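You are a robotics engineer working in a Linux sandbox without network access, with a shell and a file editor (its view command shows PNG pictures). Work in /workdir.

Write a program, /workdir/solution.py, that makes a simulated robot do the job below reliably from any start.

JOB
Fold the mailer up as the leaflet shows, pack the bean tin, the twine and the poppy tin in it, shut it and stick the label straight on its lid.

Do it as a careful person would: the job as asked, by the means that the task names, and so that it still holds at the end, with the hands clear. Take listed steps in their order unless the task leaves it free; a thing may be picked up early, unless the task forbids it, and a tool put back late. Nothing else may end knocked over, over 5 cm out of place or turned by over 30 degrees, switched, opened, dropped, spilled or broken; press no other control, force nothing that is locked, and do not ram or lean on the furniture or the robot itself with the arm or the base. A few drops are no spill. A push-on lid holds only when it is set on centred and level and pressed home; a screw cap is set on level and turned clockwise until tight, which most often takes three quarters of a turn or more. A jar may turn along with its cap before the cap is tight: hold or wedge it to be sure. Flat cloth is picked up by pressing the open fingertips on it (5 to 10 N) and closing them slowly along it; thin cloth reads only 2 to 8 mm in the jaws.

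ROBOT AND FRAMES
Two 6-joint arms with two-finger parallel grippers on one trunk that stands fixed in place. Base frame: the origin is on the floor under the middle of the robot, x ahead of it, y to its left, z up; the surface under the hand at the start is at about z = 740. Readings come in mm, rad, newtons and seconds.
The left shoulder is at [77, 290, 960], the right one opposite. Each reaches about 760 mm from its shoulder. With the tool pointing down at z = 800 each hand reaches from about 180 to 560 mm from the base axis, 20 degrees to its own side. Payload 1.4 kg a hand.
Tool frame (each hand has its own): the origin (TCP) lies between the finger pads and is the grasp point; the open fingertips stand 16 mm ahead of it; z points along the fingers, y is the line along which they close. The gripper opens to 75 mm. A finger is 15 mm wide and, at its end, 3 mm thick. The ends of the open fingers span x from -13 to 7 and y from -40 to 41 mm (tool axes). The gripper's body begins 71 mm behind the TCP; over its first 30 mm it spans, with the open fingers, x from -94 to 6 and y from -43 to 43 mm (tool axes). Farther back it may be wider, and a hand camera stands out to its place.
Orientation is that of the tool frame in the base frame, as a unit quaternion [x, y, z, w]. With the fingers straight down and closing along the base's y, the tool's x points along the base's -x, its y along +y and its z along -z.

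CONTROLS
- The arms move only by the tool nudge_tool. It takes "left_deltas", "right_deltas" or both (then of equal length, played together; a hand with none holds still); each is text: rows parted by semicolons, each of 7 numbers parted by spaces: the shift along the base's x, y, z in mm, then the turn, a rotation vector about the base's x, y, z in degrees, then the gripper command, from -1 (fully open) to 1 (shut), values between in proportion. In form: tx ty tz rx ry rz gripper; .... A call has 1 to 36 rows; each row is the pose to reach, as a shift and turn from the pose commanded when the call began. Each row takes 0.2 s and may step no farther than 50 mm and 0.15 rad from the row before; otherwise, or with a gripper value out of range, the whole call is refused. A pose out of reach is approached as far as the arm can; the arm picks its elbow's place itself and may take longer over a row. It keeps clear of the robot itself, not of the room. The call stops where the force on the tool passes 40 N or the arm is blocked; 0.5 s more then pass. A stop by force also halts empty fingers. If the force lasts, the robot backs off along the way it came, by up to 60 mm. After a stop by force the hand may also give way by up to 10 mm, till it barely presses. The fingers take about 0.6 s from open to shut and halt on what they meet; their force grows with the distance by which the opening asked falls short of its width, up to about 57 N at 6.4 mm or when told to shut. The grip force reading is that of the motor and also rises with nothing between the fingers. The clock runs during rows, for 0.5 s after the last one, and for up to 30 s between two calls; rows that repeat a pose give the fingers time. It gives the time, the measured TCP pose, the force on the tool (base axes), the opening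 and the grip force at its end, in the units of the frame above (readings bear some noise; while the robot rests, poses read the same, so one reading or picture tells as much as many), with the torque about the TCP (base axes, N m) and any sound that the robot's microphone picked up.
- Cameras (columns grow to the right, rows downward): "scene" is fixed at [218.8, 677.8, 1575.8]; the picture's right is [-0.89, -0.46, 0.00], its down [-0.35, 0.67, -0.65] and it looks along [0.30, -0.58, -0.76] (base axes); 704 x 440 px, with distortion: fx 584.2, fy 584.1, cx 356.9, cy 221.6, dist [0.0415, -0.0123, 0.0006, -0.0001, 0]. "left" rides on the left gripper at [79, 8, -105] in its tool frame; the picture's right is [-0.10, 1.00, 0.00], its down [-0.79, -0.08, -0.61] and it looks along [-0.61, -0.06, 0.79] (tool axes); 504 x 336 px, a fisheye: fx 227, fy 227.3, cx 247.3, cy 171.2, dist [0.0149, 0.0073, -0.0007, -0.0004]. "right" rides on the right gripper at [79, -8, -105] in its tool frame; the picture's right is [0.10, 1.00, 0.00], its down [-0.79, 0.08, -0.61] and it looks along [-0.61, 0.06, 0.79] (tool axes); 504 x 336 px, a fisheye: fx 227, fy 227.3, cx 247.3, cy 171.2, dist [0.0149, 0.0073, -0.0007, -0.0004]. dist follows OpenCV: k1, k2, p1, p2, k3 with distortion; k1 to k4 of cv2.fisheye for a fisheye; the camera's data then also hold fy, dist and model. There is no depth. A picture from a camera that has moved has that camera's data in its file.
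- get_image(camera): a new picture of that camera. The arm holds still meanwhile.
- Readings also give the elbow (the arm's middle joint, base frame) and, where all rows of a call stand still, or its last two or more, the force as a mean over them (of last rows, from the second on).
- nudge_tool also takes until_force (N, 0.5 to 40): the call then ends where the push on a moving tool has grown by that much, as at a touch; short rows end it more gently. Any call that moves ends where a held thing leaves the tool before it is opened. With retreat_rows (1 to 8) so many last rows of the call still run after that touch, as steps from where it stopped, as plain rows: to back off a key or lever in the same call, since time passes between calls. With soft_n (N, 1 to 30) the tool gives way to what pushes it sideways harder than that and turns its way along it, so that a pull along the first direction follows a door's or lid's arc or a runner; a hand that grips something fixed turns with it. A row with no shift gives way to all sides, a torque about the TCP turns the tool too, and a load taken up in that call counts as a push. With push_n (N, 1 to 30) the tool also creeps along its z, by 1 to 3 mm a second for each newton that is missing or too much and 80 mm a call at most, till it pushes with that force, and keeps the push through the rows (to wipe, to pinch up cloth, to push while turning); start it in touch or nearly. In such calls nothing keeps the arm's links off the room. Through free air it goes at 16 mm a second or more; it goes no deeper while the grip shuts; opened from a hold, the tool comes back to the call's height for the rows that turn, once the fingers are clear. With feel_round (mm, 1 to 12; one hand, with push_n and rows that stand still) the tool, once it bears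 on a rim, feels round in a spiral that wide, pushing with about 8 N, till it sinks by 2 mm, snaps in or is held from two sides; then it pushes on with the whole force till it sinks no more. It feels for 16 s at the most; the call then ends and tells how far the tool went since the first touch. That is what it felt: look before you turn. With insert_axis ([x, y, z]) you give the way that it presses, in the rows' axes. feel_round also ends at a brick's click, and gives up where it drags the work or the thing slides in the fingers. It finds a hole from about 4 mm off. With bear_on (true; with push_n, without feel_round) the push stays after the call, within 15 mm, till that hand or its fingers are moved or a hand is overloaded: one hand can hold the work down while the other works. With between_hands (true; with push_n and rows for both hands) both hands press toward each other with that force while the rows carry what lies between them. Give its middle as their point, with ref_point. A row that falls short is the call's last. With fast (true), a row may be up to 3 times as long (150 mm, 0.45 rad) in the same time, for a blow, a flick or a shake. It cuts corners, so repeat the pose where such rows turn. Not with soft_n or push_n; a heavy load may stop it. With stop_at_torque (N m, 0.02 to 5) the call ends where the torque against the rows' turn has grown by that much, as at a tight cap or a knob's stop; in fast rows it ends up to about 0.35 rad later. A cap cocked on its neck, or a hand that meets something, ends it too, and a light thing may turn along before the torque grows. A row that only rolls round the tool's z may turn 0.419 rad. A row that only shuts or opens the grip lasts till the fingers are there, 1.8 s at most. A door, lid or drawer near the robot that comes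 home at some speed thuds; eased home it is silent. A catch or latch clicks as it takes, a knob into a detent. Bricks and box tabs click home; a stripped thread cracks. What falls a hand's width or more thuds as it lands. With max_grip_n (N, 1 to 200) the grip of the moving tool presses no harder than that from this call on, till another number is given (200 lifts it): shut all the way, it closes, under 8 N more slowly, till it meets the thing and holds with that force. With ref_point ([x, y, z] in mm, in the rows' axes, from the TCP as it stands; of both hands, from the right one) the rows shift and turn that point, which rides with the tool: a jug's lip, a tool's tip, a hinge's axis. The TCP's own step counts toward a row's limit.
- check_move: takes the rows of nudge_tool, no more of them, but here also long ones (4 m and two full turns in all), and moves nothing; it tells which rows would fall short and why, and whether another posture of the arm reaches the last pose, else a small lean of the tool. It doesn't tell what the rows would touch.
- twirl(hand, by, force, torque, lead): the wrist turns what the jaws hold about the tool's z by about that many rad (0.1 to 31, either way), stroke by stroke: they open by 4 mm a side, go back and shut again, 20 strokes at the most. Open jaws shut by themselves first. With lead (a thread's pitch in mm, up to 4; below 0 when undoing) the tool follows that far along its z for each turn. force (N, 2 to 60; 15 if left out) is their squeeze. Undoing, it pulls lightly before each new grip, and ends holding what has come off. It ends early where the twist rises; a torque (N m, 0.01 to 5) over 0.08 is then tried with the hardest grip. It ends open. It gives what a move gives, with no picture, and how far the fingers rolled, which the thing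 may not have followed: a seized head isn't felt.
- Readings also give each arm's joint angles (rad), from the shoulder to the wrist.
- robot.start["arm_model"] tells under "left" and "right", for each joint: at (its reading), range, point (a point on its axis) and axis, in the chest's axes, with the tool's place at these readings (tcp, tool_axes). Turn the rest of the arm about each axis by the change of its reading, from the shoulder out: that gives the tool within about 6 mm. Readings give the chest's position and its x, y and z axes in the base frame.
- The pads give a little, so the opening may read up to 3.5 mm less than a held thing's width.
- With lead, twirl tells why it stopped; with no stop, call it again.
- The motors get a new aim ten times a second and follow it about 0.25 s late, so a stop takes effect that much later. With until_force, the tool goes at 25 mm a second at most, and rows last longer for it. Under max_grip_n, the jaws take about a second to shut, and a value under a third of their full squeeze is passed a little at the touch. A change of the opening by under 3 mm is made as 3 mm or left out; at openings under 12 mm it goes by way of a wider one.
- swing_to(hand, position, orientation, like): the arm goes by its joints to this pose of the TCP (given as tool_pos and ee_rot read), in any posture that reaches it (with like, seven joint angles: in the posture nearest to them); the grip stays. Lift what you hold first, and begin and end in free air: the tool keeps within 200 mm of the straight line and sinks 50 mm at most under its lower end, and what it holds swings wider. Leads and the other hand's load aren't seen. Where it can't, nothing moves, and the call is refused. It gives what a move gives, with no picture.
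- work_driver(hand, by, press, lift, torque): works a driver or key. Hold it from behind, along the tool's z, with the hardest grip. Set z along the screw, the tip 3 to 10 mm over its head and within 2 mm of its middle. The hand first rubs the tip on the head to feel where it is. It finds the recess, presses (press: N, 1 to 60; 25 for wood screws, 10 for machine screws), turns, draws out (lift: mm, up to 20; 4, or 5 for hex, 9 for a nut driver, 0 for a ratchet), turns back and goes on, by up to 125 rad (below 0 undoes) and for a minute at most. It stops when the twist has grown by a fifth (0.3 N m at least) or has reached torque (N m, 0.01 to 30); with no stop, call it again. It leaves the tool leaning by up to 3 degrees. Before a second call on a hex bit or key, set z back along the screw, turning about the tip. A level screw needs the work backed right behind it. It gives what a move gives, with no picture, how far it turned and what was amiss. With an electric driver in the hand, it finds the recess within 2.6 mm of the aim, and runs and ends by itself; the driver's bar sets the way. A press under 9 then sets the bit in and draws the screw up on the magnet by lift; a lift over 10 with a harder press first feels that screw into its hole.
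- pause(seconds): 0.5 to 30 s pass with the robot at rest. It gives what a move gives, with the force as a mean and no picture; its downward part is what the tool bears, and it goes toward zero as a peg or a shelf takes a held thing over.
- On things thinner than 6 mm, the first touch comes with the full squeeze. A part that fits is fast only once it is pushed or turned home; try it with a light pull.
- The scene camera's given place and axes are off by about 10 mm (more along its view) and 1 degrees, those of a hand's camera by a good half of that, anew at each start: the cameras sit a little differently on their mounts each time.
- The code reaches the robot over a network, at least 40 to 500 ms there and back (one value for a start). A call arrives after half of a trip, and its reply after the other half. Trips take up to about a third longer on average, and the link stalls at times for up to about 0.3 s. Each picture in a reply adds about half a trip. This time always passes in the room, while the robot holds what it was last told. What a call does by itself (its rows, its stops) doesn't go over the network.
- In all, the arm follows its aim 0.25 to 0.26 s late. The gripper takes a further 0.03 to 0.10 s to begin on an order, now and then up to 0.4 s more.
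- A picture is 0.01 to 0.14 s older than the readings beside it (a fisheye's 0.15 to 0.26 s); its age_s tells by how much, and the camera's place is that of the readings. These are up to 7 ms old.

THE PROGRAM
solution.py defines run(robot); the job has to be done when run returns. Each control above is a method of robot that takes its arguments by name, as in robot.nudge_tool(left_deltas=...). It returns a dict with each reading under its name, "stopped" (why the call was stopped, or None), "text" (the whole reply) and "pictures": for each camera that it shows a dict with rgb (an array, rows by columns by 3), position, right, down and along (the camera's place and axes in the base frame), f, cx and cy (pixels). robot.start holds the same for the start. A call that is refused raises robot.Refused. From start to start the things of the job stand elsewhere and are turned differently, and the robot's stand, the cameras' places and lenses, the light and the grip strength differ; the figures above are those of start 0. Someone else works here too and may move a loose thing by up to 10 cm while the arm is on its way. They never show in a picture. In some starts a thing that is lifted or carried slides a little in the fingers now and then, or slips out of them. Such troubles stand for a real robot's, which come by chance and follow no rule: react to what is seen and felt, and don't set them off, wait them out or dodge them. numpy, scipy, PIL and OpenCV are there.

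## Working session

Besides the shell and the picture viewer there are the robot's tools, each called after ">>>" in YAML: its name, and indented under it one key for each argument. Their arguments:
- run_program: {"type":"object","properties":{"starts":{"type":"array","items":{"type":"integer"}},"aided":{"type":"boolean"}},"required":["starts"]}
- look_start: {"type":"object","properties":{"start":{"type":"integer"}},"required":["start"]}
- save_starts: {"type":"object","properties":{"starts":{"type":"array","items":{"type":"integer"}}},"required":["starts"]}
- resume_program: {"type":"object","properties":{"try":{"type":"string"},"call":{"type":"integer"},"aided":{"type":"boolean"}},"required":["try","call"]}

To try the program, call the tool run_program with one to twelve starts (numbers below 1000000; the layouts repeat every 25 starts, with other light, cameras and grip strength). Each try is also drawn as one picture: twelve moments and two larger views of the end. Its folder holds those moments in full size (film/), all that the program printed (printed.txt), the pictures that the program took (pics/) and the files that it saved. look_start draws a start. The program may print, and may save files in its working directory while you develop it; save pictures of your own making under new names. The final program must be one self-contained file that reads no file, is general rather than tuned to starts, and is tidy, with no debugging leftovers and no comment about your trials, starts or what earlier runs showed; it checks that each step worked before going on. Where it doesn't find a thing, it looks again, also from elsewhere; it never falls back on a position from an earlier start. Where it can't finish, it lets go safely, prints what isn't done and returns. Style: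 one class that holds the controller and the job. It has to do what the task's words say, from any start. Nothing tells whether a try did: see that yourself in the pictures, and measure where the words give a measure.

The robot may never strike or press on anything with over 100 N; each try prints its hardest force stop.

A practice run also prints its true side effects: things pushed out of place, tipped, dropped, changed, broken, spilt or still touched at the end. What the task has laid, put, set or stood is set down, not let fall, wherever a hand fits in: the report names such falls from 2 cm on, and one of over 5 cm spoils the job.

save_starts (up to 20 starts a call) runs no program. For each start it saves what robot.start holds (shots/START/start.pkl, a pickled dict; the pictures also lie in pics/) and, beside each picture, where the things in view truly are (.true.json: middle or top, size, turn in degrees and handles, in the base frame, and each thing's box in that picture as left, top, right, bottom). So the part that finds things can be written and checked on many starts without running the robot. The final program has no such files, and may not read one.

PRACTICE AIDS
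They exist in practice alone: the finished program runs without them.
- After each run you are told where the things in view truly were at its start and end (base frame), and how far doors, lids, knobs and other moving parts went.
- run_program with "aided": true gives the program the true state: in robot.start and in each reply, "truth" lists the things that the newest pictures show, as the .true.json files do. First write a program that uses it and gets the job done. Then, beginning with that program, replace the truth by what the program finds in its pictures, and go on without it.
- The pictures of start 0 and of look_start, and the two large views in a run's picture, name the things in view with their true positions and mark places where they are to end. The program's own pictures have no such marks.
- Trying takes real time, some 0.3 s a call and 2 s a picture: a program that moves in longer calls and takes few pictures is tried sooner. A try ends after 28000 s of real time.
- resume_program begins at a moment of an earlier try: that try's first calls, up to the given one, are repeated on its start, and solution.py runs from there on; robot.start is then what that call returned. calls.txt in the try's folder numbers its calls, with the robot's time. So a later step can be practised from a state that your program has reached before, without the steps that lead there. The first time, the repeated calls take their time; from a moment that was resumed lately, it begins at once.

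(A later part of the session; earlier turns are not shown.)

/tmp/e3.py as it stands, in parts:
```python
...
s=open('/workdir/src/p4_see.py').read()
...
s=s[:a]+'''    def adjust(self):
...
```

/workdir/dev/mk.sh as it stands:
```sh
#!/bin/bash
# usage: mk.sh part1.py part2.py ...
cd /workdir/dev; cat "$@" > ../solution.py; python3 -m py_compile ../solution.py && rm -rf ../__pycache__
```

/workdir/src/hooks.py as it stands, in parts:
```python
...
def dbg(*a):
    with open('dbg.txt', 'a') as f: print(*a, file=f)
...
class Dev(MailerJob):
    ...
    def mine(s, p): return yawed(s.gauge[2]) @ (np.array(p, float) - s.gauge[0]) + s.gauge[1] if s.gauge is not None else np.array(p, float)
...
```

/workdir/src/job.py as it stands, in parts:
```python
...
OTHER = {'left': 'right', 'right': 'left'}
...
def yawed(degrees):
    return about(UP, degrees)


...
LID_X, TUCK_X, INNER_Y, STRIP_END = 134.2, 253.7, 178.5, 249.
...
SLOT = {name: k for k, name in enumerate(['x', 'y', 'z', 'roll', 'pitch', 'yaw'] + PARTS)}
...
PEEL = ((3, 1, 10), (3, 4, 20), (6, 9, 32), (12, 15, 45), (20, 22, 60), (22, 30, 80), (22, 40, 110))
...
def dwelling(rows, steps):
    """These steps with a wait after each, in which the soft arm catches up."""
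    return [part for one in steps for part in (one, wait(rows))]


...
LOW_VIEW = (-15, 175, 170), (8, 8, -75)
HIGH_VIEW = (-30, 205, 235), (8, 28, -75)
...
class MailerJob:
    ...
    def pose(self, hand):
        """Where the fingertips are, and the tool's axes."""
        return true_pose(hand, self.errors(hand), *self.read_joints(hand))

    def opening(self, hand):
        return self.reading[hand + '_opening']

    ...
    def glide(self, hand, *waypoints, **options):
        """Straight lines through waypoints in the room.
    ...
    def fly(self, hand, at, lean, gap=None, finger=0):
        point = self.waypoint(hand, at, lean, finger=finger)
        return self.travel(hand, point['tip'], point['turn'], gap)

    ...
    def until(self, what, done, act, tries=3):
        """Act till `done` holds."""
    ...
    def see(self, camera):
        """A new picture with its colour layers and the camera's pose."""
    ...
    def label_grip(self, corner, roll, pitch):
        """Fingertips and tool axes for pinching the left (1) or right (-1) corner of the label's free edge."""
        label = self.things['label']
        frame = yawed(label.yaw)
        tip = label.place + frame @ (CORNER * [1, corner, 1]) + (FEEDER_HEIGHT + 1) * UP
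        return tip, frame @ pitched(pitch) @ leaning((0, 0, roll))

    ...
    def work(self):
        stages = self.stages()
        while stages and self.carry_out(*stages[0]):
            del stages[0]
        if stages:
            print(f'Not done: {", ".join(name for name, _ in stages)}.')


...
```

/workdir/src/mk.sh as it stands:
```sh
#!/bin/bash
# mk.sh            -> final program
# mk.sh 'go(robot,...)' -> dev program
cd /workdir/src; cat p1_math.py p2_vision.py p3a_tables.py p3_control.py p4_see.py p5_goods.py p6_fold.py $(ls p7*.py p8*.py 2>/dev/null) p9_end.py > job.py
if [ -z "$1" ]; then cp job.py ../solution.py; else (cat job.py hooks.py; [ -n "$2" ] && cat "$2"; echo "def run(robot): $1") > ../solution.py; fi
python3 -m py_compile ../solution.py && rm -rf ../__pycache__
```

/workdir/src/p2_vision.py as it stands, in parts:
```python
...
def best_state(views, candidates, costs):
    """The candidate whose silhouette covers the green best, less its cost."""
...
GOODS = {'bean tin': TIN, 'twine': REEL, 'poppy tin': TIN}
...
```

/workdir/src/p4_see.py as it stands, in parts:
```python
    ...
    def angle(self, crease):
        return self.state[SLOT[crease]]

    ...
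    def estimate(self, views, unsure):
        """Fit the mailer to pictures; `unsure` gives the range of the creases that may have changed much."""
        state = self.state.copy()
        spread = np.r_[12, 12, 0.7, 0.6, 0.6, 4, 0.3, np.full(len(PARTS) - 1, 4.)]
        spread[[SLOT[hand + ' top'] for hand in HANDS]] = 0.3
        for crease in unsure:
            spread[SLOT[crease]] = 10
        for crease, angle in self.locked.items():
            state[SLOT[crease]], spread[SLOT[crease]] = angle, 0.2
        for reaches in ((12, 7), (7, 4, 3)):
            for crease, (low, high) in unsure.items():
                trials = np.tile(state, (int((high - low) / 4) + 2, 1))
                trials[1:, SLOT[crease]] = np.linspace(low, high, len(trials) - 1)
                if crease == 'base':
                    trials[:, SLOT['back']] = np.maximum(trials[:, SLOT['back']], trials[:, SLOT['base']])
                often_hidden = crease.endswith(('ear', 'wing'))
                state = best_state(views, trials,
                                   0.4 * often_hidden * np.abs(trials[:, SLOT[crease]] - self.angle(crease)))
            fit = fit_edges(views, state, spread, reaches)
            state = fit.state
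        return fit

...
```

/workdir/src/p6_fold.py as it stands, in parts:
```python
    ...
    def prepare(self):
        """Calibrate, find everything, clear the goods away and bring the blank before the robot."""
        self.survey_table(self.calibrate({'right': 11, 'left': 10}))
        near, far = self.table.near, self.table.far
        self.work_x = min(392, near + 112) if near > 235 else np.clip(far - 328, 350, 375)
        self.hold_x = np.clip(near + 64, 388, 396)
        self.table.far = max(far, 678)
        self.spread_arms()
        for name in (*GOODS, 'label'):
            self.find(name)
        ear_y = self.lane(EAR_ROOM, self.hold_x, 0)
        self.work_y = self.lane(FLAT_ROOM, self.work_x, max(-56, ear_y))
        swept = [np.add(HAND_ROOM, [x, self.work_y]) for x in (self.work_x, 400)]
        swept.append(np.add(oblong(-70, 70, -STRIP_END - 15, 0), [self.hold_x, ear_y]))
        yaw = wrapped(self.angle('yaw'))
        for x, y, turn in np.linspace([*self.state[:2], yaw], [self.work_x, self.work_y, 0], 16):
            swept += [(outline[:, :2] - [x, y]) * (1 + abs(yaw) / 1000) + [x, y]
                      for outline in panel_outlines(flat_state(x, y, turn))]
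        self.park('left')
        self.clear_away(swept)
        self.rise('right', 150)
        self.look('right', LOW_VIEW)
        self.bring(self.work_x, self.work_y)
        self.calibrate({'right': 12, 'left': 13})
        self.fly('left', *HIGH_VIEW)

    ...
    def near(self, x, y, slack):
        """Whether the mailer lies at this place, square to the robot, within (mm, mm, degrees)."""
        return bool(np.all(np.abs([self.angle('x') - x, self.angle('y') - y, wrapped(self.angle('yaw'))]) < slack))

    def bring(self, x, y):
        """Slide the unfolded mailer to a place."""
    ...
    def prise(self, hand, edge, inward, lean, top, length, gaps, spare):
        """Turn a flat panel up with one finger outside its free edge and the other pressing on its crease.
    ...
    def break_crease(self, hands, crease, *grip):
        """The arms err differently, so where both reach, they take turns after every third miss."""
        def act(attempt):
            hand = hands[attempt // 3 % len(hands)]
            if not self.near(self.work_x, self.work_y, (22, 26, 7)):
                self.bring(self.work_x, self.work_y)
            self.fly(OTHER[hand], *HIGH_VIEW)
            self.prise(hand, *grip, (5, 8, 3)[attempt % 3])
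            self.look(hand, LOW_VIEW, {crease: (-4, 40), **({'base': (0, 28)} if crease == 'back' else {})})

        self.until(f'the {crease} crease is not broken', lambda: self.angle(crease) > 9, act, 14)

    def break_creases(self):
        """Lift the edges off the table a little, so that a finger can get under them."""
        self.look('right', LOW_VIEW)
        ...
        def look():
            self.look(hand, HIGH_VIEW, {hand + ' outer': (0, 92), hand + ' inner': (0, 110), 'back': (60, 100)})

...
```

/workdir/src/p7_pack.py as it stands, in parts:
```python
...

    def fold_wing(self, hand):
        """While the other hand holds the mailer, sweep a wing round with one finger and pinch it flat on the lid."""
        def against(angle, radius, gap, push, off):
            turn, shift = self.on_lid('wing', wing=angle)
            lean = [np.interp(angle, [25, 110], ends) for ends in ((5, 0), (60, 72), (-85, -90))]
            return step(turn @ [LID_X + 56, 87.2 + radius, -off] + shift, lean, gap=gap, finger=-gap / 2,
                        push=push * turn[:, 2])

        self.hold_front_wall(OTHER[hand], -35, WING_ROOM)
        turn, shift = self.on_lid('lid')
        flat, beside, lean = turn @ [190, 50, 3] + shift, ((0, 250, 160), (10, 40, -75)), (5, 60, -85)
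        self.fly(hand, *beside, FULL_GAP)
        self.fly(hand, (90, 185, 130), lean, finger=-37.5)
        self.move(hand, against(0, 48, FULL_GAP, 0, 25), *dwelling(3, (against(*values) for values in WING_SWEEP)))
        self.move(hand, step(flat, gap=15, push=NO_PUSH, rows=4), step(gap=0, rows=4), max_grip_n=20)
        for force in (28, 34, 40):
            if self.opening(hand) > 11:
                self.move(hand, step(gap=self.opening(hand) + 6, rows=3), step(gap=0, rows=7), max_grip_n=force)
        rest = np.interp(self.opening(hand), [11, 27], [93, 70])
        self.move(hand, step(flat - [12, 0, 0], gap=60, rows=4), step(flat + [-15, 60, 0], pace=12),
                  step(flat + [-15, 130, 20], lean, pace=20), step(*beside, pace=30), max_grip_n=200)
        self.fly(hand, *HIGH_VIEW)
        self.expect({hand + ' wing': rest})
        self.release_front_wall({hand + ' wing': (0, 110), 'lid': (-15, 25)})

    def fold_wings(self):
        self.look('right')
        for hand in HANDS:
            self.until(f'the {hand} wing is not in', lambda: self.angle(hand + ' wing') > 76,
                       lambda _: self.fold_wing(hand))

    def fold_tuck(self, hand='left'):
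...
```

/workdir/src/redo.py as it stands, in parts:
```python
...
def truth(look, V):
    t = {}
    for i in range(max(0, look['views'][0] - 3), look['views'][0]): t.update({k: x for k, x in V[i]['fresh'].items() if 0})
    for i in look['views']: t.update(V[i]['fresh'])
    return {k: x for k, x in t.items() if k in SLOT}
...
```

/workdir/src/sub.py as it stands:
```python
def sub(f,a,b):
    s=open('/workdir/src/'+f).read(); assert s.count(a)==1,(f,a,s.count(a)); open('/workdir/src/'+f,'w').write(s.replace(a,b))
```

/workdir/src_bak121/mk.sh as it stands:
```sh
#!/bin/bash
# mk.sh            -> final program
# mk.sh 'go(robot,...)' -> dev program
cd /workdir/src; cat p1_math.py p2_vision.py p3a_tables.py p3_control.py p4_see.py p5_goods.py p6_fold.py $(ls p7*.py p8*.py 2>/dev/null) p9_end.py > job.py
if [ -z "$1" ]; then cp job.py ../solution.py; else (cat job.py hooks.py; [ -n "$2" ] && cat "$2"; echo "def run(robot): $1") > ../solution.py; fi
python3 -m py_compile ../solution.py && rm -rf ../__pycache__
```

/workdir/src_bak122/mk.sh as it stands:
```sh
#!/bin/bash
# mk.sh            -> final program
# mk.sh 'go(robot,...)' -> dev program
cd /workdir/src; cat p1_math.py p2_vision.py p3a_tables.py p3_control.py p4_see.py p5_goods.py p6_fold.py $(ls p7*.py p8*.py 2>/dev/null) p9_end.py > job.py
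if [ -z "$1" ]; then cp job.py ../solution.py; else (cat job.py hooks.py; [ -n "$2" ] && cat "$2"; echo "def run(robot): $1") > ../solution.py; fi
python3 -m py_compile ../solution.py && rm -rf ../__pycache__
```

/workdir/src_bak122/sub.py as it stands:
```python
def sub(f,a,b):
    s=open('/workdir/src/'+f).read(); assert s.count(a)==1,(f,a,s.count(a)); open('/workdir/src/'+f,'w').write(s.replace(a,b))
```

```bash
cd /workdir/src && cat > /tmp/fix2.py <<'EOF'
exec(open('/workdir/src/sub.py').read())
sub('p6_fold.py', """        self.table.far = max(far, 678)
""", """        self.table.far = max(far, 350 + 328)
""")
sub('p6_fold.py', '''        """The arms err differently, so where both reach, they take turns after every third miss."""
        def act(attempt):
            hand = hands[attempt // 3 % len(hands)]
            if not self.near(self.work_x, self.work_y, (22, 26, 7)):
                self.bring(self.work_x, self.work_y)
            self.fly(OTHER[hand], *HIGH_VIEW)
            self.prise(hand, *grip, (5, 8, 3)[attempt % 3])
            self.look(hand, LOW_VIEW, {crease: (-4, 40), **({'base': (0, 28)} if crease == 'back' else {})})

        self.until(f'the {crease} crease is not broken', lambda: self.angle(crease) > 9, act, 14)
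''', '''        """The arms err differently, so where both reach, they take turns after every third miss."""
        for attempt in range(14):
            hand = hands[attempt // 3 % len(hands)]
            if self.angle(crease) > (12.5 if crease == 'back' and attempt < 7 else 9):
                return
            if not self.near(self.work_x, self.work_y, (22, 26, 7)):
                self.bring(self.work_x, self.work_y)
            self.fly(OTHER[hand], *HIGH_VIEW)
            self.prise(hand, *grip, (5, 8, 3)[attempt % 3])
            self.look(hand, LOW_VIEW, {crease: (-4, 40), **({'base': (0, 28)} if crease == 'back' else {})})
        if self.angle(crease) <= 9:
            raise RuntimeError(f'the {crease} crease is not broken')
''')
sub('p7_pack.py', """    def fold_wing(self, hand):
""", """    def fold_wing(self, hand, attempt=0):
""")
sub('p7_pack.py', """[LID_X + 56, 87.2 + radius, -off]""", """[LID_X + 56, 87.2 + radius - 7 * attempt, -off]""")
sub('p7_pack.py', """        rest = np.interp(self.opening(hand), [11, 27], [93, 70])
""", """        rest = np.interp(self.opening(hand), [3.8, 5, 11, 27], [40, 93, 93, 70])    # one layer of card: the wing escaped
""")
sub('p7_pack.py', """                       lambda _: self.fold_wing(hand))
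""", """                       lambda attempt: self.fold_wing(hand, attempt))
""")
sub('p4_see.py', """                often_hidden = crease.endswith(('ear', 'wing'))
                state = best_state(views, trials,
                                   0.4 * often_hidden * np.abs(trials[:, SLOT[crease]] - self.angle(crease)))
""", """                hidden = 0.4 * crease.endswith('ear') + 0.15 * crease.endswith('wing')
                state = best_state(views, trials, hidden * np.abs(trials[:, SLOT[crease]] - self.angle(crease)))
""")
EOF
python3 /tmp/fix2.py; sed -n 1,200p /workdir/runs/122_start6000/printed.txt | tail -20; grep -c . /workdir/runs/122_start6000/calls.txt; grep -h "fold_wing.*op [0-9]" /workdir/runs/121*/dbg.txt | head -30
```

```text
Setback in pressing the label on: the lid is not quite shut.
Setback in pressing the label on: the lid is not quite shut.
Not done: pressing the label on.
793
560 fold_wing l [ 58.  57. 127.] err [ 1.  2. -2.] op 50 Lwing=132 lid=-2
561 fold_wing l [ 60.  53. 125.] err [ 1.  3. -3.] op 6 Lwing=172 lid=0
578 fold_wing r [ -3. 249. 153.] err [-3. -1. -7.] op 75 
581 fold_wing r [ 56.  56. 125.] err [-1.  1. -4.] op 50 Rwing=135 lid=-2
582 fold_wing r [ 57.  52. 123.] err [-2.  2. -5.] op 20 Rwing=156
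584 fold_wing r [-28. 205. 243.] err [ 2. -0.  8.] op 60 
547 fold_wing l [ -2. 256. 153.] err [-2.  6. -7.] op 75 
548 fold_wing l [128. 195. 125.] err [ 0.  7. -5.] op 75 
550 fold_wing l [ 60.  56. 128.] err [ 2.  1. -1.] op 50 Lwing=133 lid=-3
551 fold_wing l [ 61.  52. 126.] err [ 2.  2. -3.] op 7 Lwing=172 lid=1
552 fold_wing l [  2. 249. 166.] err [ 2. -1.  6.] op 60 lid=-1
553 fold_wing l [-30. 205. 242.] err [0. 0. 7.] op 60 
568 fold_wing r [ -1. 255. 154.] err [-1.  5. -6.] op 75 
569 fold_wing r [125. 193. 124.] err [-2.  5. -6.] op 75 
571 fold_wing r [ 56.  57. 128.] err [-2.  2. -2.] op 50 Rwing=133 lid=-3
572 fold_wing r [ 59.  53. 122.] err [-1.  3. -7.] op 6 Rwing=172 lid=0
567 fold_wing l [ 58.  56. 128.] err [-0.  1. -1.] op 50 Lwing=131 lid=-2
568 fold_wing l [ 61.  50. 127.] err [ 2.  0. -2.] op 7 Lwing=172 lid=0
569 fold_wing l [  3. 246. 167.] err [ 3. -4.  7.] op 60 
588 fold_wing r [ 56.  56. 127.] err [-1.  2. -2.] op 50 Rwing=134 lid=-3
589 fold_wing r [ 61.  51. 126.] err [ 1.  1. -3.] op 7 Rwing=172 lid=1
590 fold_wing r [  5. 249. 164.] err [ 5. -1.  4.] op 60 lid=-1
600 fold_wing l [ 59.  55. 128.] err [ 0.  1. -1.] op 50 Lwing=135 lid=-3
601 fold_wing l [ 61.  50. 126.] err [ 1.  0. -3.] op 8 Lwing=172 lid=0
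602 fold_wing l [  1. 247. 167.] err [ 1. -3.  7.] op 60 
621 fold_wing r [ 57.  57. 127.] err [ 0.  2. -2.] op 50 Rwing=129 lid=-2
622 fold_wing r [ 56.  52. 125.] err [-3.  2. -4.] op 27 Rwing=144
552 fold_wing l [ -2. 252. 153.] err [-2.  2. -7.] op 75 
553 fold_wing l [130. 194. 126.] err [ 2.  6. -4.] op 75 
555 fold_wing l [ 60.  55. 129.] err [ 2.  0. -0.] op 50 Lwing=139 lid=-4
```

```bash
cd /workdir/src && cat x30.py; for s in 6000 6019 6021 6001; do head -3 /workdir/runs/122_start$s/calls.txt | cut -c1-200; done; ls /workdir/shots | tr '\n' ' '
```

```text
src=open('x28.py').read(); exec(src[:src.index("if __name__")])
from scipy.spatial import cKDTree
def fit_label(view, label, sz=6):
    mask, sure = colour_of(Record(**{**vars(view),'usable':view.usable*0+1}), 'label'); frame=yawed(label.yaw)
    rows, cols = np.nonzero(mask)
    p = (onto_level(view, sight_lines(view, np.c_[cols, rows]), TABLE + FEEDER_HEIGHT) - label.place[:2]) @ frame[:2,:2]
    keep=np.zeros_like(mask); near=np.all(np.abs(p)<(LABEL_LENGTH/2+25,LABEL_WIDTH/2+25),1); keep[rows[near],cols[near]]=1
    B=blobs(keep,keep)
    if not B: return None
    b=max(B,key=len); hull=np.zeros(mask.shape,np.uint8); cv2.fillConvexPoly(hull,cv2.convexHull(np.int32(b)),1)
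    b=b[(cv2.erode(hull,np.ones((3,3),np.uint8))==0)[np.int32(b[:,1]),np.int32(b[:,0])]]
    lines=sight_lines(view,b)
    def res(v):
        q=(onto_level(view,lines,TABLE+FEEDER_HEIGHT+v[2])-label.place[:2])@frame[:2,:2]-v[:2]; q=q@yawed(v[3])[:2,:2]
        return np.r_[(np.abs(q)-(LABEL_LENGTH/2,LABEL_WIDTH/2)).max(1)+0.5, v*[.2,.2,12/sz,.5]]
    r=least_squares(res,np.zeros(4),loss='cauchy',f_scale=1.5); view.b=b
    return r.x,len(b),np.mean(np.abs(r.fun[:-4])<1.5)
if __name__=='__main__':
  ims=[]
  for d in sorted(glob.glob('/workdir/runs/10[38]*')+glob.glob('/workdir/runs/121*')):
    run=d.split('/')[-1]
    try: V,L=pickle.load(open(d+'/log.pkl','rb'))
    except Exception: continue
    P=names(run); P=P[len(P)-(max(v['index'] for v in V)+1):]
    for i,v in enumerate(V):
        if v['camera']=='left' and v['call']>500 and V[i-1]['call']<v['call']-1 and (i+1==len(V) or V[i+1]['call']>v['call']+1) and v['eye'][2]<1040 and v['eye'][1]>130:
            w=raw(run,P[v['index']],v['cast']); w.eye,w.axes=v['eye'],v['axes']; t=V[0]['things'].get('label')
            T=[u['things']['label'] for u in V[:i] if u['camera']=='scene' and 'label' in u['things']][-1]
            lab=Record(place=T[0],yaw=wrapped(T[1]+90,180)); print(run,v['call'],lab.place[:2].round(),round(lab.yaw),fit_label(w,lab,6),(fit_label(w,lab,0.1) or [0])[0])

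  for run in sorted(p.split('/')[-1] for p in glob.glob('/workdir/runs/122*')):
    N=names(run); c=first_cast(run,'left'); num=lambda n:int(n.split('_')[0])
    for i,n in enumerate(N[:-1]):
        if 'left' in n and num(n)>600 and num(N[i-1])<num(n)-1 and num(N[i+1])>num(n)+1:
            w=raw(run,n,c); seen=MailerJob.spot(Record(table=Record(near=200,far=800)),Record(**{**vars(w),'usable':w.usable*0+1}),'label')
            if seen is None or w.eye[2]>1060: continue
            r=fit_label(w,seen,30)
            if r is None: continue
            F=yawed(seen.yaw+r[0][3]); mid=seen.place+yawed(seen.yaw)@np.r_[r[0][:2],0]+(75+r[0][2])*UP
            B=np.column_stack([[.10*-1,1,0],[-.79,-.08,-.61],[-.61,-.06,.79]]); l,_,rr=np.linalg.svd(B); T=w.axes@(l@rr).T; tip=w.eye-T@[79,8,-105]+T@TIP
            print(run,n,'tip in label frame',(F.T@(tip-mid)).round(),'axis',(F.T@T[:,2]).round(2),'%d %.2f'%r[1:])
1 0.9 s swing_to
2 5.5 s nudge_tool
3 6.5 s swing_to
1 0.9 s swing_to
2 6.1 s nudge_tool
3 7.0 s swing_to
1 0.8 s swing_to
2 5.8 s nudge_tool
3 6.9 s swing_to
1 0.9 s swing_to
2 6.5 s nudge_tool
3 7.4 s swing_to
0 1 10 1000 1001 1002 1003 1004 1005 1006 1007 1008 1009 1010 1011 11 12 13 14 15 16 17 18 19 2 20 2000 2001 2002 2003 2004 2005 2006 2007 2008 2009 2010 2011 2025 2026 2027 2028 2029 2030 2031 2032 2033 2034 2035 2036 21 22 23 24 25 26 29 3 3000 3001 3002 3003 3004 3005 3006 3007 3008 3009 3010 3011 3031 3056 3081 3106 34 37 38 39 4 40 40000 40001 40002 40003 40004 40005 40006 40007 40008 40009 40010 40011 40029 40030 40031 40032 40033 40034 40035 40036 41 42 5 50 51 52 53 54 55 56 57 58 59 6 60 61 7 75 76 77 78 79 8 80 81 82 83 84 85 86 9 
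```

```bash
cd /workdir/src && cat > /tmp/ex.py <<'EOF'
def probe(d):
    d.detail=('fold_wing','swing_lid_shut','swings_down','peel_label','fold_tuck','lay_label'); d.quiet=('prise','clear_away','slide','pick')
    def peel(s, corner, roll, pitch):
        hand, frame = 'left', yawed(s.things['label'].yaw); t = s.truth['label']
        tip = s.label_grip(corner, roll, pitch)[0]
        dbg('PEEL', corner, roll, pitch, 'label', s.things['label'].place, s.things['label'].yaw, 'true', s.mine(t['centre']), t['yaw'], t['tilt'], 'tip', tip, 'pic', s.robot.pics)
        s.glide(hand, dict(tip=tip + frame @ [-26, 0, 50], pace=15), dict(tip=tip + frame @ [-24, 0, 3], pace=8), dict(rows=2))
        dbg('   before', frame.T @ (s.pose(hand)[0] - tip)); s.see('left')
        tip0 = tip; tip = tip - 0.5 * (s.pose(hand)[0] - s.arms[hand].goal[0])
        s.glide(hand, dict(tip=tip, pace=4), dict(rows=2)); dbg('   at', frame.T @ (s.pose(hand)[0] - tip0), s.reading['left_force']); s.see('left'); s.see('scene')
        s.glide(hand, dict(gap=0, rows=6), max_grip_n=30); dbg('   shut', frame.T @ (s.pose(hand)[0] - tip0), s.opening(hand), s.reading['left_force']); s.see('left')
        tip = s.pose(hand)[0]
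        s.glide(hand, *dwelling(3, (dict(tip=tip + frame @ [ahead, -inward * corner, up], pace=5) for ahead, inward, up in PEEL)))
        s.see('left'); t = s.truth['label']; dbg('   peeled', s.mine(t['centre']), t['tilt'], s.opening(hand))
    Dev.peel_label = peel
    sw = Dev.swing_lid_shut
    def swing(s, *a, **k):
        T = s.truth; m = T['mailer']; B = yawed(m['yaw'] + 90); dbg('SWING goods', *[np.round(B.T @ (np.array(T[k]['centre']) - np.r_[m['centre'][:2], 740])) for k in GOODS], 'lid/tuck', s.angle('lid'), s.angle('tuck'), s.fresh)
        return sw(s, *a, **k)
    Dev.swing_lid_shut = swing
    d.work()
EOF
./mk.sh "go(robot,extra=probe,until=$(( $(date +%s) + 2400 )))" /tmp/ex.py && sed -n 1,60p p5_goods.py
```

```text
    # ------------------------------------------------------------ finding the goods and the label

    def spot(self, view, name):
        """The best match for a thing in a picture, or None."""
        mask, sure = colour_of(view, name)
        if name == 'twine':
            card = np.zeros(mask.shape, np.uint8)
            lines = sight_lines(view, np.c_[columns, rows])
            card[rows, columns] = np.isfinite(depths(panel_frames(self.state), view.eye, lines)).any(0)
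            mask &= cv2.dilate(card, np.ones((9, 9), np.uint8)) == 0
        fits = []
        for contour in blobs(mask, sure & mask):
            fit = fit_shape(view, contour, GOODS.get(name, LABEL))
            x, y, _ = fit.place
            sides = (150, 580) if name == 'label' else (self.table.right - 60, 330)
            if self.table.near - 30 < x < self.table.far + 70 * (y < -200) and sides[0] < y < sides[1]:
                fits.append(fit)
        return min(fits, key=lambda fit: fit.miss, default=None)

    def search(self, name, tolerance=14):
        """Look for a thing with the scene camera, then from above its side of the table; False if it is not found."""
        hand = 'left' if name == 'label' else 'right'
        best = self.spot(self.see('scene'), name)
        for place in sorted(OVERLOOKS, key=lambda place: abs(place[0] - best.place[0]) if best else 0):
            if best is None or best.miss > 3.3:
                seen = self.spot(self.overlook(hand, *place), name)
                best = min(filter(None, (best, seen)), key=lambda fit: fit.miss, default=None)
        if best is None or best.miss > tolerance:
            return False
        self.things[name] = best
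        return True

    def find(self, name):
        if not self.search(name):
            raise RuntimeError(f'the {name} is not found')

    def footprint(self, name, margin=0):
        thing, shape = self.things[name], GOODS.get(name, FEEDER)
        corners = cv2.convexHull(np.float32(shape[:, :2]))[:, 0]
        corners = corners * (1 + margin / np.abs(corners).max(0))
        return corners @ yawed(thing.yaw)[:2, :2].T + thing.place[:2]

    def distance_map(self, without, outlines=()):
        """For each place on the table, the distance to the mailer, the other goods and these outlines."""
        return distances([*panel_outlines(self.state), *outlines,
                          *(self.footprint(name) for name in self.things if name != without)])

    # ------------------------------------------------------------ handling the goods

    def lid_room(self, tip, turn):
        """How far the hand's shadow on the table stays from that of the upright lid."""
        shadow = cv2.convexHull(np.float32(tip + (HAND_CORNERS - TIP) @ turn.T)[:, :2].copy())
        return min([99, *(-cv2.pointPolygonTest(shadow, corner[:2].tolist(), True)
                          for corner in np.vstack(panel_outlines(self.state)) if corner[2] > TABLE + 100)])

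    def grasp(self, name, pitches, shift=0):
        """Tool axes for taking a thing across its width, or None if it is out of reach or hemmed in."""
        thing = self.things[name]
        others = [np.float32(self.footprint(other)) for other in self.things if other != name]
```

>>> run_program:
  starts: [6000,6021,6019,6001,6016]
  aided: true

```text
start 6000: the program ran to its end; ended at 1563 s after 736 calls; force stops 0; side effects: none; picture: runs/123_start6000/film.png
truly, at the start (base frame, mm): mailer middle [453.0, 92.0, 741.0], turned -62.0 degrees; bean tin middle [424.0, -198.0, 748.0], turned 145.0 degrees; mailer inside top [456.0, 94.0, 743.0], turned -62.0 degrees; twine middle [483.0, -294.0, 749.0], turned -147.0 degrees; poppy tin middle [308.0, -147.0, 748.0], turned -114.0 degrees; label middle [602.0, 398.0, 815.0], turned -117.0 degrees; mailer right front ear middle [426.0, -62.0, 741.0], turned to -0.0 degrees (shut 90.0, open 0.0); mailer right wall top middle [536.0, -62.0, 741.0], turned to 0.0 degrees (shut 90.0, open 0.0); mailer right inner wall middle [554.0, -96.0, 741.0], turned to 0.0 degrees (shut 90.0, open 0.0); mailer front wall middle [367.0, 46.0, 741.0], turned to 0.0 degrees (shut 90.0, open 0.0); mailer right outer wall middle [517.0, -27.0, 741.0], turned to 0.0 degrees (shut 90.0, open 0.0); mailer left inner wall middle [351.0, 281.0, 741.0], turned to 0.0 degrees (shut 90.0, open 0.0); mailer left wall top middle [370.0, 246.0, 741.0], turned to 0.0 degrees (shut 90.0, open 0.0); new foam ring middle [365.0, 700.0, 754.0], turned 0.0 degrees; mailer left outer wall middle [389.0, 211.0, 741.0], turned to 0.0 degrees (shut 90.0, open 0.0); mailer right back ear middle [596.0, 30.0, 741.0],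 turned to 0.0 degrees (shut 90.0, open 0.0)
truly, at the end (base frame, mm): label middle [457.0, -49.0, 814.0], turned -123.0 degrees; mailer right wall top middle [414.0, -129.0, 815.0], turned to 81.6 degrees (shut 90.0, open 0.0); mailer right outer wall middle [412.0, -132.0, 778.0], turned to 89.7 degrees (shut 90.0, open 0.0); mailer right inner wall middle [416.0, -126.0, 780.0], turned to 97.8 degrees (shut 90.0, open 0.0); mailer lid middle [464.0, -48.0, 812.0], turned to 91.1 degrees (shut 90.0, open 0.0); mailer front wall middle [411.0, -16.0, 778.0], turned to 89.3 degrees (shut 90.0, open 0.0); mailer left wall top middle [513.0, 33.0, 815.0], turned to 80.7 degrees (shut 90.0, open 0.0); mailer left inner wall middle [511.0, 30.0, 780.0], turned to 98.6 degrees (shut 90.0, open 0.0); new foam ring middle [365.0, 700.0, 754.0], turned 0.0 degrees; mailer left outer wall middle [515.0, 36.0, 778.0], turned to 89.7 degrees (shut 90.0, open 0.0); scrap tray middle [525.0, 590.0, 752.0], turned -90.0 degrees; label feeder middle [636.0, 381.0, 777.0], turned -117.0 degrees
truly, parts that move: mailer right front ear turns from 90 (shut) to 0 (open) degrees: -0 at the start, -0 to 157.3 on the way, 89.6 at the end; mailer right wall top turns from 90 (shut) to 0 (open) degrees: 0 at the start, -0.8 to 98.2 on the way, 81.6 at the end; mailer right inner wall turns from 90 (shut) to 0 (open) degrees: 0 at the start, 0 to 107.4 on the way, 97.8 at the end; mailer front wall turns from 90 (shut) to 0 (open) degrees: 0 at the start, 0 to 126.8 on the way, 89.3 at the end; mailer right outer wall turns from 90 (shut) to 0 (open) degrees: 0 at the start, 0 to 90.4 on the way, 89.7 at the end; mailer left inner wall turns from 90 (shut) to 0 (open) degrees: 0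 at the start, 0 to 109.9 on the way, 98.6 at the end; mailer left wall top turns from 90 (shut) to 0 (open) degrees: 0 at the start, -5.4 to 98.4 on the way, 80.7 at the end; mailer left outer wall turns from 90 (shut) to 0 (open) degrees: 0 at the start, -1.1 to 90.4 on the way, 89.7 at the end

start 6021: the program ran to its end; ended at 1362 s after 693 calls; force stops 0; side effects: none; picture: runs/123_start6021/film.png
truly, at the start (base frame, mm): mailer middle [427.0, 61.0, 741.0], turned -78.0 degrees; bean tin middle [588.0, -286.0, 748.0], turned -35.0 degrees; mailer inside top [431.0, 61.0, 743.0], turned -78.0 degrees; twine middle [419.0, -289.0, 749.0], turned 66.0 degrees; poppy tin middle [624.0, -130.0, 748.0], turned 136.0 degrees; label middle [600.0, 318.0, 815.0], turned -96.0 degrees; mailer left front ear middle [307.0, 160.0, 742.0], turned to -0.0 degrees (shut 90.0, open 0.0); mailer front wall middle [332.0, 40.0, 741.0], turned to 0.0 degrees (shut 90.0, open 0.0); mailer left outer wall middle [399.0, 193.0, 742.0], turned to 0.0 degrees (shut 90.0, open 0.0); mailer left wall top middle [391.0, 232.0, 742.0], turned to 0.0 degrees (shut 90.0, open 0.0); mailer left inner wall middle [383.0, 270.0, 742.0], turned to 0.0 degrees (shut 90.0, open 0.0); mailer right front ear middle [358.0, -79.0, 742.0], turned to 0.0 degrees (shut 90.0, open 0.0); mailer left back ear middle [496.0, 201.0, 742.0], turned to 0.0 degrees (shut 90.0, open 0.0); mailer back wall middle [523.0, 81.0, 741.0], turned to 0.0 degrees (shut 90.0, open 0.0); mailer right inner wall middle [472.0, -149.0, 742.0], turned to 0.0 degrees (shut 90.0, open 0.0); mailer right wall top middle [463.0, -111.0, 742.0], turned to 0.0 degrees (shut 90.0, open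 0.0)
truly, at the end (base frame, mm): label middle [372.0, -17.0, 814.0], turned -88.0 degrees; mailer right wall top middle [378.0, -113.0, 815.0], turned to 80.8 degrees (shut 90.0, open 0.0); mailer right outer wall middle [378.0, -116.0, 778.0], turned to 89.7 degrees (shut 90.0, open 0.0); mailer right inner wall middle [378.0, -109.0, 780.0], turned to 98.5 degrees (shut 90.0, open 0.0); mailer lid middle [374.0, -18.0, 812.0], turned to 91.1 degrees (shut 90.0, open 0.0); mailer front wall middle [312.0, -21.0, 778.0], turned to 89.3 degrees (shut 90.0, open 0.0); mailer left wall top middle [369.0, 77.0, 815.0], turned to 80.7 degrees (shut 90.0, open 0.0); mailer left inner wall middle [369.0, 73.0, 780.0], turned to 98.6 degrees (shut 90.0, open 0.0); mailer left outer wall middle [369.0, 80.0, 778.0], turned to 89.7 degrees (shut 90.0, open 0.0); new foam ring middle [365.0, 700.0, 754.0], turned 0.0 degrees; scrap tray middle [525.0, 590.0, 752.0], turned -90.0 degrees; label feeder middle [617.0, 307.0, 777.0], turned -87.0 degrees
truly, parts that move: mailer left front ear turns from 90 (shut) to 0 (open) degrees: -0 at the start, -0 to 156.6 on the way, 89.6 at the end; mailer front wall turns from 90 (shut) to 0 (open) degrees: 0 at the start, 0 to 129.7 on the way, 89.3 at the end; mailer left outer wall turns from 90 (shut) to 0 (open) degrees: 0 at the start, -0.8 to 90.4 on the way, 89.7 at the end; mailer left wall top turns from 90 (shut) to 0 (open) degrees: 0 at the start, -5.2 to 98.3 on the way, 80.7 at the end; mailer left inner wall turns from 90 (shut) to 0 (open) degrees: 0 at the start, 0 to 114.1 on the way, 98.6 at the end; mailer right front ear turns from 90 (shut) to 0 (open) degrees: 0 at the start, 0 to 157.3 on the way, 89.6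 at the end; mailer left back ear turns from 90 (shut) to 0 (open) degrees: 0 at the start, -28.1 to 172 on the way, 89.6 at the end; mailer back wall turns from 90 (shut) to 0 (open) degrees: 0 at the start, -0.1 to 155.6 on the way, 91 at the end

start 6019: the program ran to its end; ended at 1502 s after 761 calls; force stops 0; side effects: none; picture: runs/123_start6019/film.png
truly, at the start (base frame, mm): mailer middle [404.0, 58.0, 741.0], turned -84.0 degrees; bean tin middle [282.0, -161.0, 748.0], turned -88.0 degrees; mailer inside top [408.0, 59.0, 743.0], turned -84.0 degrees; twine middle [335.0, -242.0, 749.0], turned -174.0 degrees; poppy tin middle [593.0, -210.0, 748.0], turned -148.0 degrees; label middle [513.0, 297.0, 815.0], turned -67.0 degrees; mailer front wall middle [307.0, 47.0, 741.0], turned to 0.0 degrees (shut 90.0, open 0.0); mailer left front ear middle [294.0, 169.0, 741.0], turned to -0.0 degrees (shut 90.0, open 0.0); mailer left outer wall middle [388.0, 192.0, 741.0], turned to 0.0 degrees (shut 90.0, open 0.0); mailer left wall top middle [384.0, 232.0, 741.0], turned to 0.0 degrees (shut 90.0, open 0.0); mailer right front ear middle [321.0, -75.0, 741.0], turned to -0.0 degrees (shut 90.0, open 0.0); mailer left inner wall middle [380.0, 271.0, 741.0], turned to 0.0 degrees (shut 90.0, open 0.0); mailer back wall middle [501.0, 69.0, 741.0], turned to -0.0 degrees (shut 90.0, open 0.0); mailer left back ear middle [486.0, 191.0, 741.0], turned to 0.0 degrees (shut 90.0, open 0.0); mailer right outer wall middle [419.0, -76.0, 741.0], turned to -0.0 degrees (shut 90.0, open 0.0); mailer right inner wall middle [428.0, -155.0, 741.0], turned to 0.0 degrees (shut 90.0, open 0.0)
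truly, at the end (base frame, mm): label middle [371.0, -14.0, 814.0], turned -90.0 degrees; mailer right wall top middle [371.0, -114.0, 815.0], turned to 79.9 degrees (shut 90.0, open 0.0); mailer right outer wall middle [371.0, -118.0, 778.0], turned to 89.7 degrees (shut 90.0, open 0.0); mailer right inner wall middle [371.0, -111.0, 780.0], turned to 99.5 degrees (shut 90.0, open 0.0); mailer lid middle [373.0, -19.0, 812.0], turned to 91.2 degrees (shut 90.0, open 0.0); mailer front wall middle [311.0, -18.0, 778.0], turned to 89.3 degrees (shut 90.0, open 0.0); mailer tuck flap middle [314.0, -18.0, 777.0], turned to 88.5 degrees (shut 90.0, open 0.0); mailer back wall middle [434.0, -20.0, 778.0], turned to 91.0 degrees (shut 90.0, open 0.0); mailer left wall top middle [375.0, 76.0, 815.0], turned to 79.8 degrees (shut 90.0, open 0.0); new foam ring middle [315.0, 700.0, 754.0], turned 0.0 degrees; scrap tray middle [475.0, 590.0, 752.0], turned -90.0 degrees; mailer left inner wall middle [375.0, 72.0, 780.0], turned to 99.5 degrees (shut 90.0, open 0.0); mailer left outer wall middle [375.0, 79.0, 778.0], turned to 89.7 degrees (shut 90.0, open 0.0); label feeder middle [548.0, 311.0, 777.0], turned -67.0 degrees
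truly, parts that move: mailer front wall turns from 90 (shut) to 0 (open) degrees: 0 at the start, 0 to 130.1 on the way, 89.3 at the end; mailer left front ear turns from 90 (shut) to 0 (open) degrees: -0 at the start, -0 to 158.1 on the way, 89.6 at the end; mailer left outer wall turns from 90 (shut) to 0 (open) degrees: 0 at the start, -1 to 90.4 on the way, 89.7 at the end; mailer left wall top turns from 90 (shut) to 0 (open) degrees: 0 at the start, -5.2 to 79.8 on the way, 79.8 at the end; mailer right front ear turns from 90 (shut) to 0 (open) degrees: -0 at the start, -0 to 157.6 on the way, 89.6 at the end; mailer left inner wall turns from 90 (shut) to 0 (open) degrees: 0 at the start, 0 to 110.3 on the way, 99.5 at the end; mailer back wall turns from 90 (shut) to 0 (open) degrees: -0 at the start, -0.2 to 154.8 on the way, 91 at the end; mailer left back ear turns from 90 (shut) to 0 (open) degrees: 0 at the start, -25.7 to 166.8 on the way, 89.6 at the end

start 6001: the program ran to its end; ended at 1374 s after 696 calls; force stops 0; side effects: none; picture: runs/123_start6001/film.png
truly, at the start (base frame, mm): mailer middle [372.0, -52.0, 741.0], turned -90.0 degrees; bean tin middle [578.0, -306.0, 748.0], turned -135.0 degrees; mailer inside top [376.0, -52.0, 743.0], turned -90.0 degrees; twine middle [727.0, -370.0, 749.0], turned 165.0 degrees; poppy tin middle [491.0, -406.0, 748.0], turned 135.0 degrees; label middle [456.0, 309.0, 815.0], turned -59.0 degrees; mailer left front ear middle [276.0, 71.0, 741.0], turned to -0.0 degrees (shut 90.0, open 0.0); mailer right inner wall middle [372.0, -266.0, 741.0], turned to 0.0 degrees (shut 90.0, open 0.0); mailer right wall top middle [372.0, -227.0, 741.0], turned to 0.0 degrees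 (shut 90.0, open 0.0); mailer left outer wall middle [373.0, 83.0, 741.0], turned to 0.0 degrees (shut 90.0, open 0.0); mailer front wall middle [275.0, -52.0, 741.0], turned to 0.0 degrees (shut 90.0, open 0.0); mailer left wall top middle [373.0, 123.0, 741.0], turned to 0.0 degrees (shut 90.0, open 0.0); mailer right outer wall middle [372.0, -187.0, 741.0], turned to 0.0 degrees (shut 90.0, open 0.0); mailer left inner wall middle [373.0, 162.0, 741.0], turned to 0.0 degrees (shut 90.0, open 0.0); mailer right front ear middle [275.0, -175.0, 741.0], turned to -0.0 degrees (shut 90.0, open 0.0); mailer right back ear middle [469.0, -175.0, 741.0], turned to 0.0 degrees (shut 90.0, open 0.0)
truly, at the end (base frame, mm): label middle [414.0, -41.0, 814.0], turned -97.0 degrees; mailer right wall top middle [400.0, -140.0, 815.0], turned to 79.9 degrees (shut 90.0, open 0.0); mailer right outer wall middle [399.0, -143.0, 778.0], turned to 89.7 degrees (shut 90.0, open 0.0); mailer right inner wall middle [400.0, -136.0, 780.0], turned to 99.5 degrees (shut 90.0, open 0.0); mailer lid middle [412.0, -45.0, 812.0], turned to 91.2 degrees (shut 90.0, open 0.0); mailer front wall middle [350.0, -38.0, 778.0], turned to 89.3 degrees (shut 90.0, open 0.0); new foam ring middle [365.0, 600.0, 754.0], turned 0.0 degrees; label feeder middle [488.0, 328.0, 777.0], turned -59.0 degrees; mailer left wall top middle [424.0, 49.0, 815.0], turned to 80.3 degrees (shut 90.0, open 0.0); mailer left lid wing middle [424.0, 39.0, 785.0], turned to 93.3 degrees (shut 90.0, open 0.0); scrap tray middle [525.0, 490.0, 752.0], turned -90.0 degrees; mailer left inner wall middle [423.0, 45.0, 780.0], turned to 99.0 degrees (shut 90.0, open 0.0); mailer left outer wall middle [424.0,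 52.0, 778.0], turned to 89.7 degrees (shut 90.0, open 0.0)
truly, parts that move: mailer left front ear turns from 90 (shut) to 0 (open) degrees: -0 at the start, -0 to 157.3 on the way, 89.6 at the end; mailer right inner wall turns from 90 (shut) to 0 (open) degrees: 0 at the start, 0 to 109.7 on the way, 99.5 at the end; mailer right wall top turns from 90 (shut) to 0 (open) degrees: 0 at the start, -0.6 to 96.5 on the way, 79.9 at the end; mailer left outer wall turns from 90 (shut) to 0 (open) degrees: 0 at the start, -0.8 to 90.4 on the way, 89.7 at the end; mailer front wall turns from 90 (shut) to 0 (open) degrees: 0 at the start, 0 to 127.3 on the way, 89.3 at the end; mailer left wall top turns from 90 (shut) to 0 (open) degrees: 0 at the start, -5.2 to 98.5 on the way, 80.3 at the end; mailer right outer wall turns from 90 (shut) to 0 (open) degrees: 0 at the start, 0 to 90.4 on the way, 89.7 at the end; mailer left inner wall turns from 90 (shut) to 0 (open) degrees: 0 at the start, 0 to 107.1 on the way, 99 at the end

start 6016: the program ran to its end; ended at 1379 s after 694 calls; force stops 0; side effects: none; picture: runs/123_start6016/film.png
truly, at the start (base frame, mm): mailer middle [352.0, 28.0, 741.0], turned -101.0 degrees; bean tin middle [472.0, -199.0, 748.0], turned 95.0 degrees; mailer inside top [356.0, 27.0, 743.0], turned -101.0 degrees; twine middle [270.0, -282.0, 749.0], turned 104.0 degrees; poppy tin middle [504.0, -345.0, 748.0], turned -82.0 degrees; label middle [446.0, 335.0, 815.0], turned -98.0 degrees; scrap tray middle [475.0, 540.0, 752.0], turned -90.0 degrees; new foam ring middle [315.0, 650.0, 754.0], turned 0.0 degrees; label feeder middle [483.0, 330.0, 777.0], turned -98.0 degrees; mailer left inner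 wall middle [392.0, 238.0, 741.0], turned to 0.0 degrees (shut 90.0, open 0.0); clogged foam ring middle [575.0, 660.0, 754.0], turned 0.0 degrees; mailer left wall top middle [384.0, 200.0, 741.0], turned to 0.0 degrees (shut 90.0, open 0.0); cat fountain bowl middle [445.0, 800.0, 789.0], turned -90.0 degrees; mailer left outer wall middle [377.0, 160.0, 741.0], turned to 0.0 degrees (shut 90.0, open 0.0); mailer left front ear middle [280.0, 166.0, 741.0], turned to -0.0 degrees (shut 90.0, open 0.0); mailer left back ear middle [470.0, 131.0, 741.0], turned to 0.0 degrees (shut 90.0, open 0.0)
truly, at the end (base frame, mm): label middle [476.0, -26.0, 814.0], turned -118.0 degrees; mailer right wall top middle [435.0, -115.0, 815.0], turned to 80.6 degrees (shut 90.0, open 0.0); mailer right outer wall middle [434.0, -118.0, 778.0], turned to 89.7 degrees (shut 90.0, open 0.0); mailer right inner wall middle [437.0, -112.0, 780.0], turned to 98.8 degrees (shut 90.0, open 0.0); mailer lid middle [478.0, -30.0, 812.0], turned to 91.2 degrees (shut 90.0, open 0.0); mailer front wall middle [423.0, -2.0, 778.0], turned to 89.3 degrees (shut 90.0, open 0.0); label feeder middle [473.0, 317.0, 777.0], turned -85.0 degrees; new foam ring middle [315.0, 650.0, 754.0], turned 0.0 degrees; scrap tray middle [475.0, 540.0, 752.0], turned -90.0 degrees; mailer left wall top middle [521.0, 55.0, 815.0], turned to 80.9 degrees (shut 90.0, open 0.0); mailer left inner wall middle [519.0, 51.0, 780.0], turned to 98.4 degrees (shut 90.0, open 0.0); mailer left outer wall middle [522.0, 58.0, 778.0], turned to 89.7 degrees (shut 90.0, open 0.0)
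truly, parts that move: mailer left inner wall turns from 90 (shut) to 0 (open) degrees: 0 at the start, 0 to 113.7 on the way, 98.4 at the end; mailer left wall top turns from 90 (shut) to 0 (open) degrees: 0 at the start, -5.2 to 98.3 on the way, 80.9 at the end; mailer left outer wall turns from 90 (shut) to 0 (open) degrees: 0 at the start, -0.9 to 90.4 on the way, 89.7 at the end; mailer left front ear turns from 90 (shut) to 0 (open) degrees: -0 at the start, -0 to 157.5 on the way, 89.6 at the end; mailer left back ear turns from 90 (shut) to 0 (open) degrees: 0 at the start, -26.8 to 170 on the way, 89.6 at the end; mailer right inner wall turns from 90 (shut) to 0 (open) degrees: 0 at the start, 0 to 109.4 on the way, 98.8 at the end; mailer right outer wall turns from 90 (shut) to 0 (open) degrees: -0 at the start, -0 to 90.4 on the way, 89.7 at the end; mailer right wall top turns from 90 (shut) to 0 (open) degrees: 0 at the start, -1 to 98.4 on the way, 80.6 at the end
```

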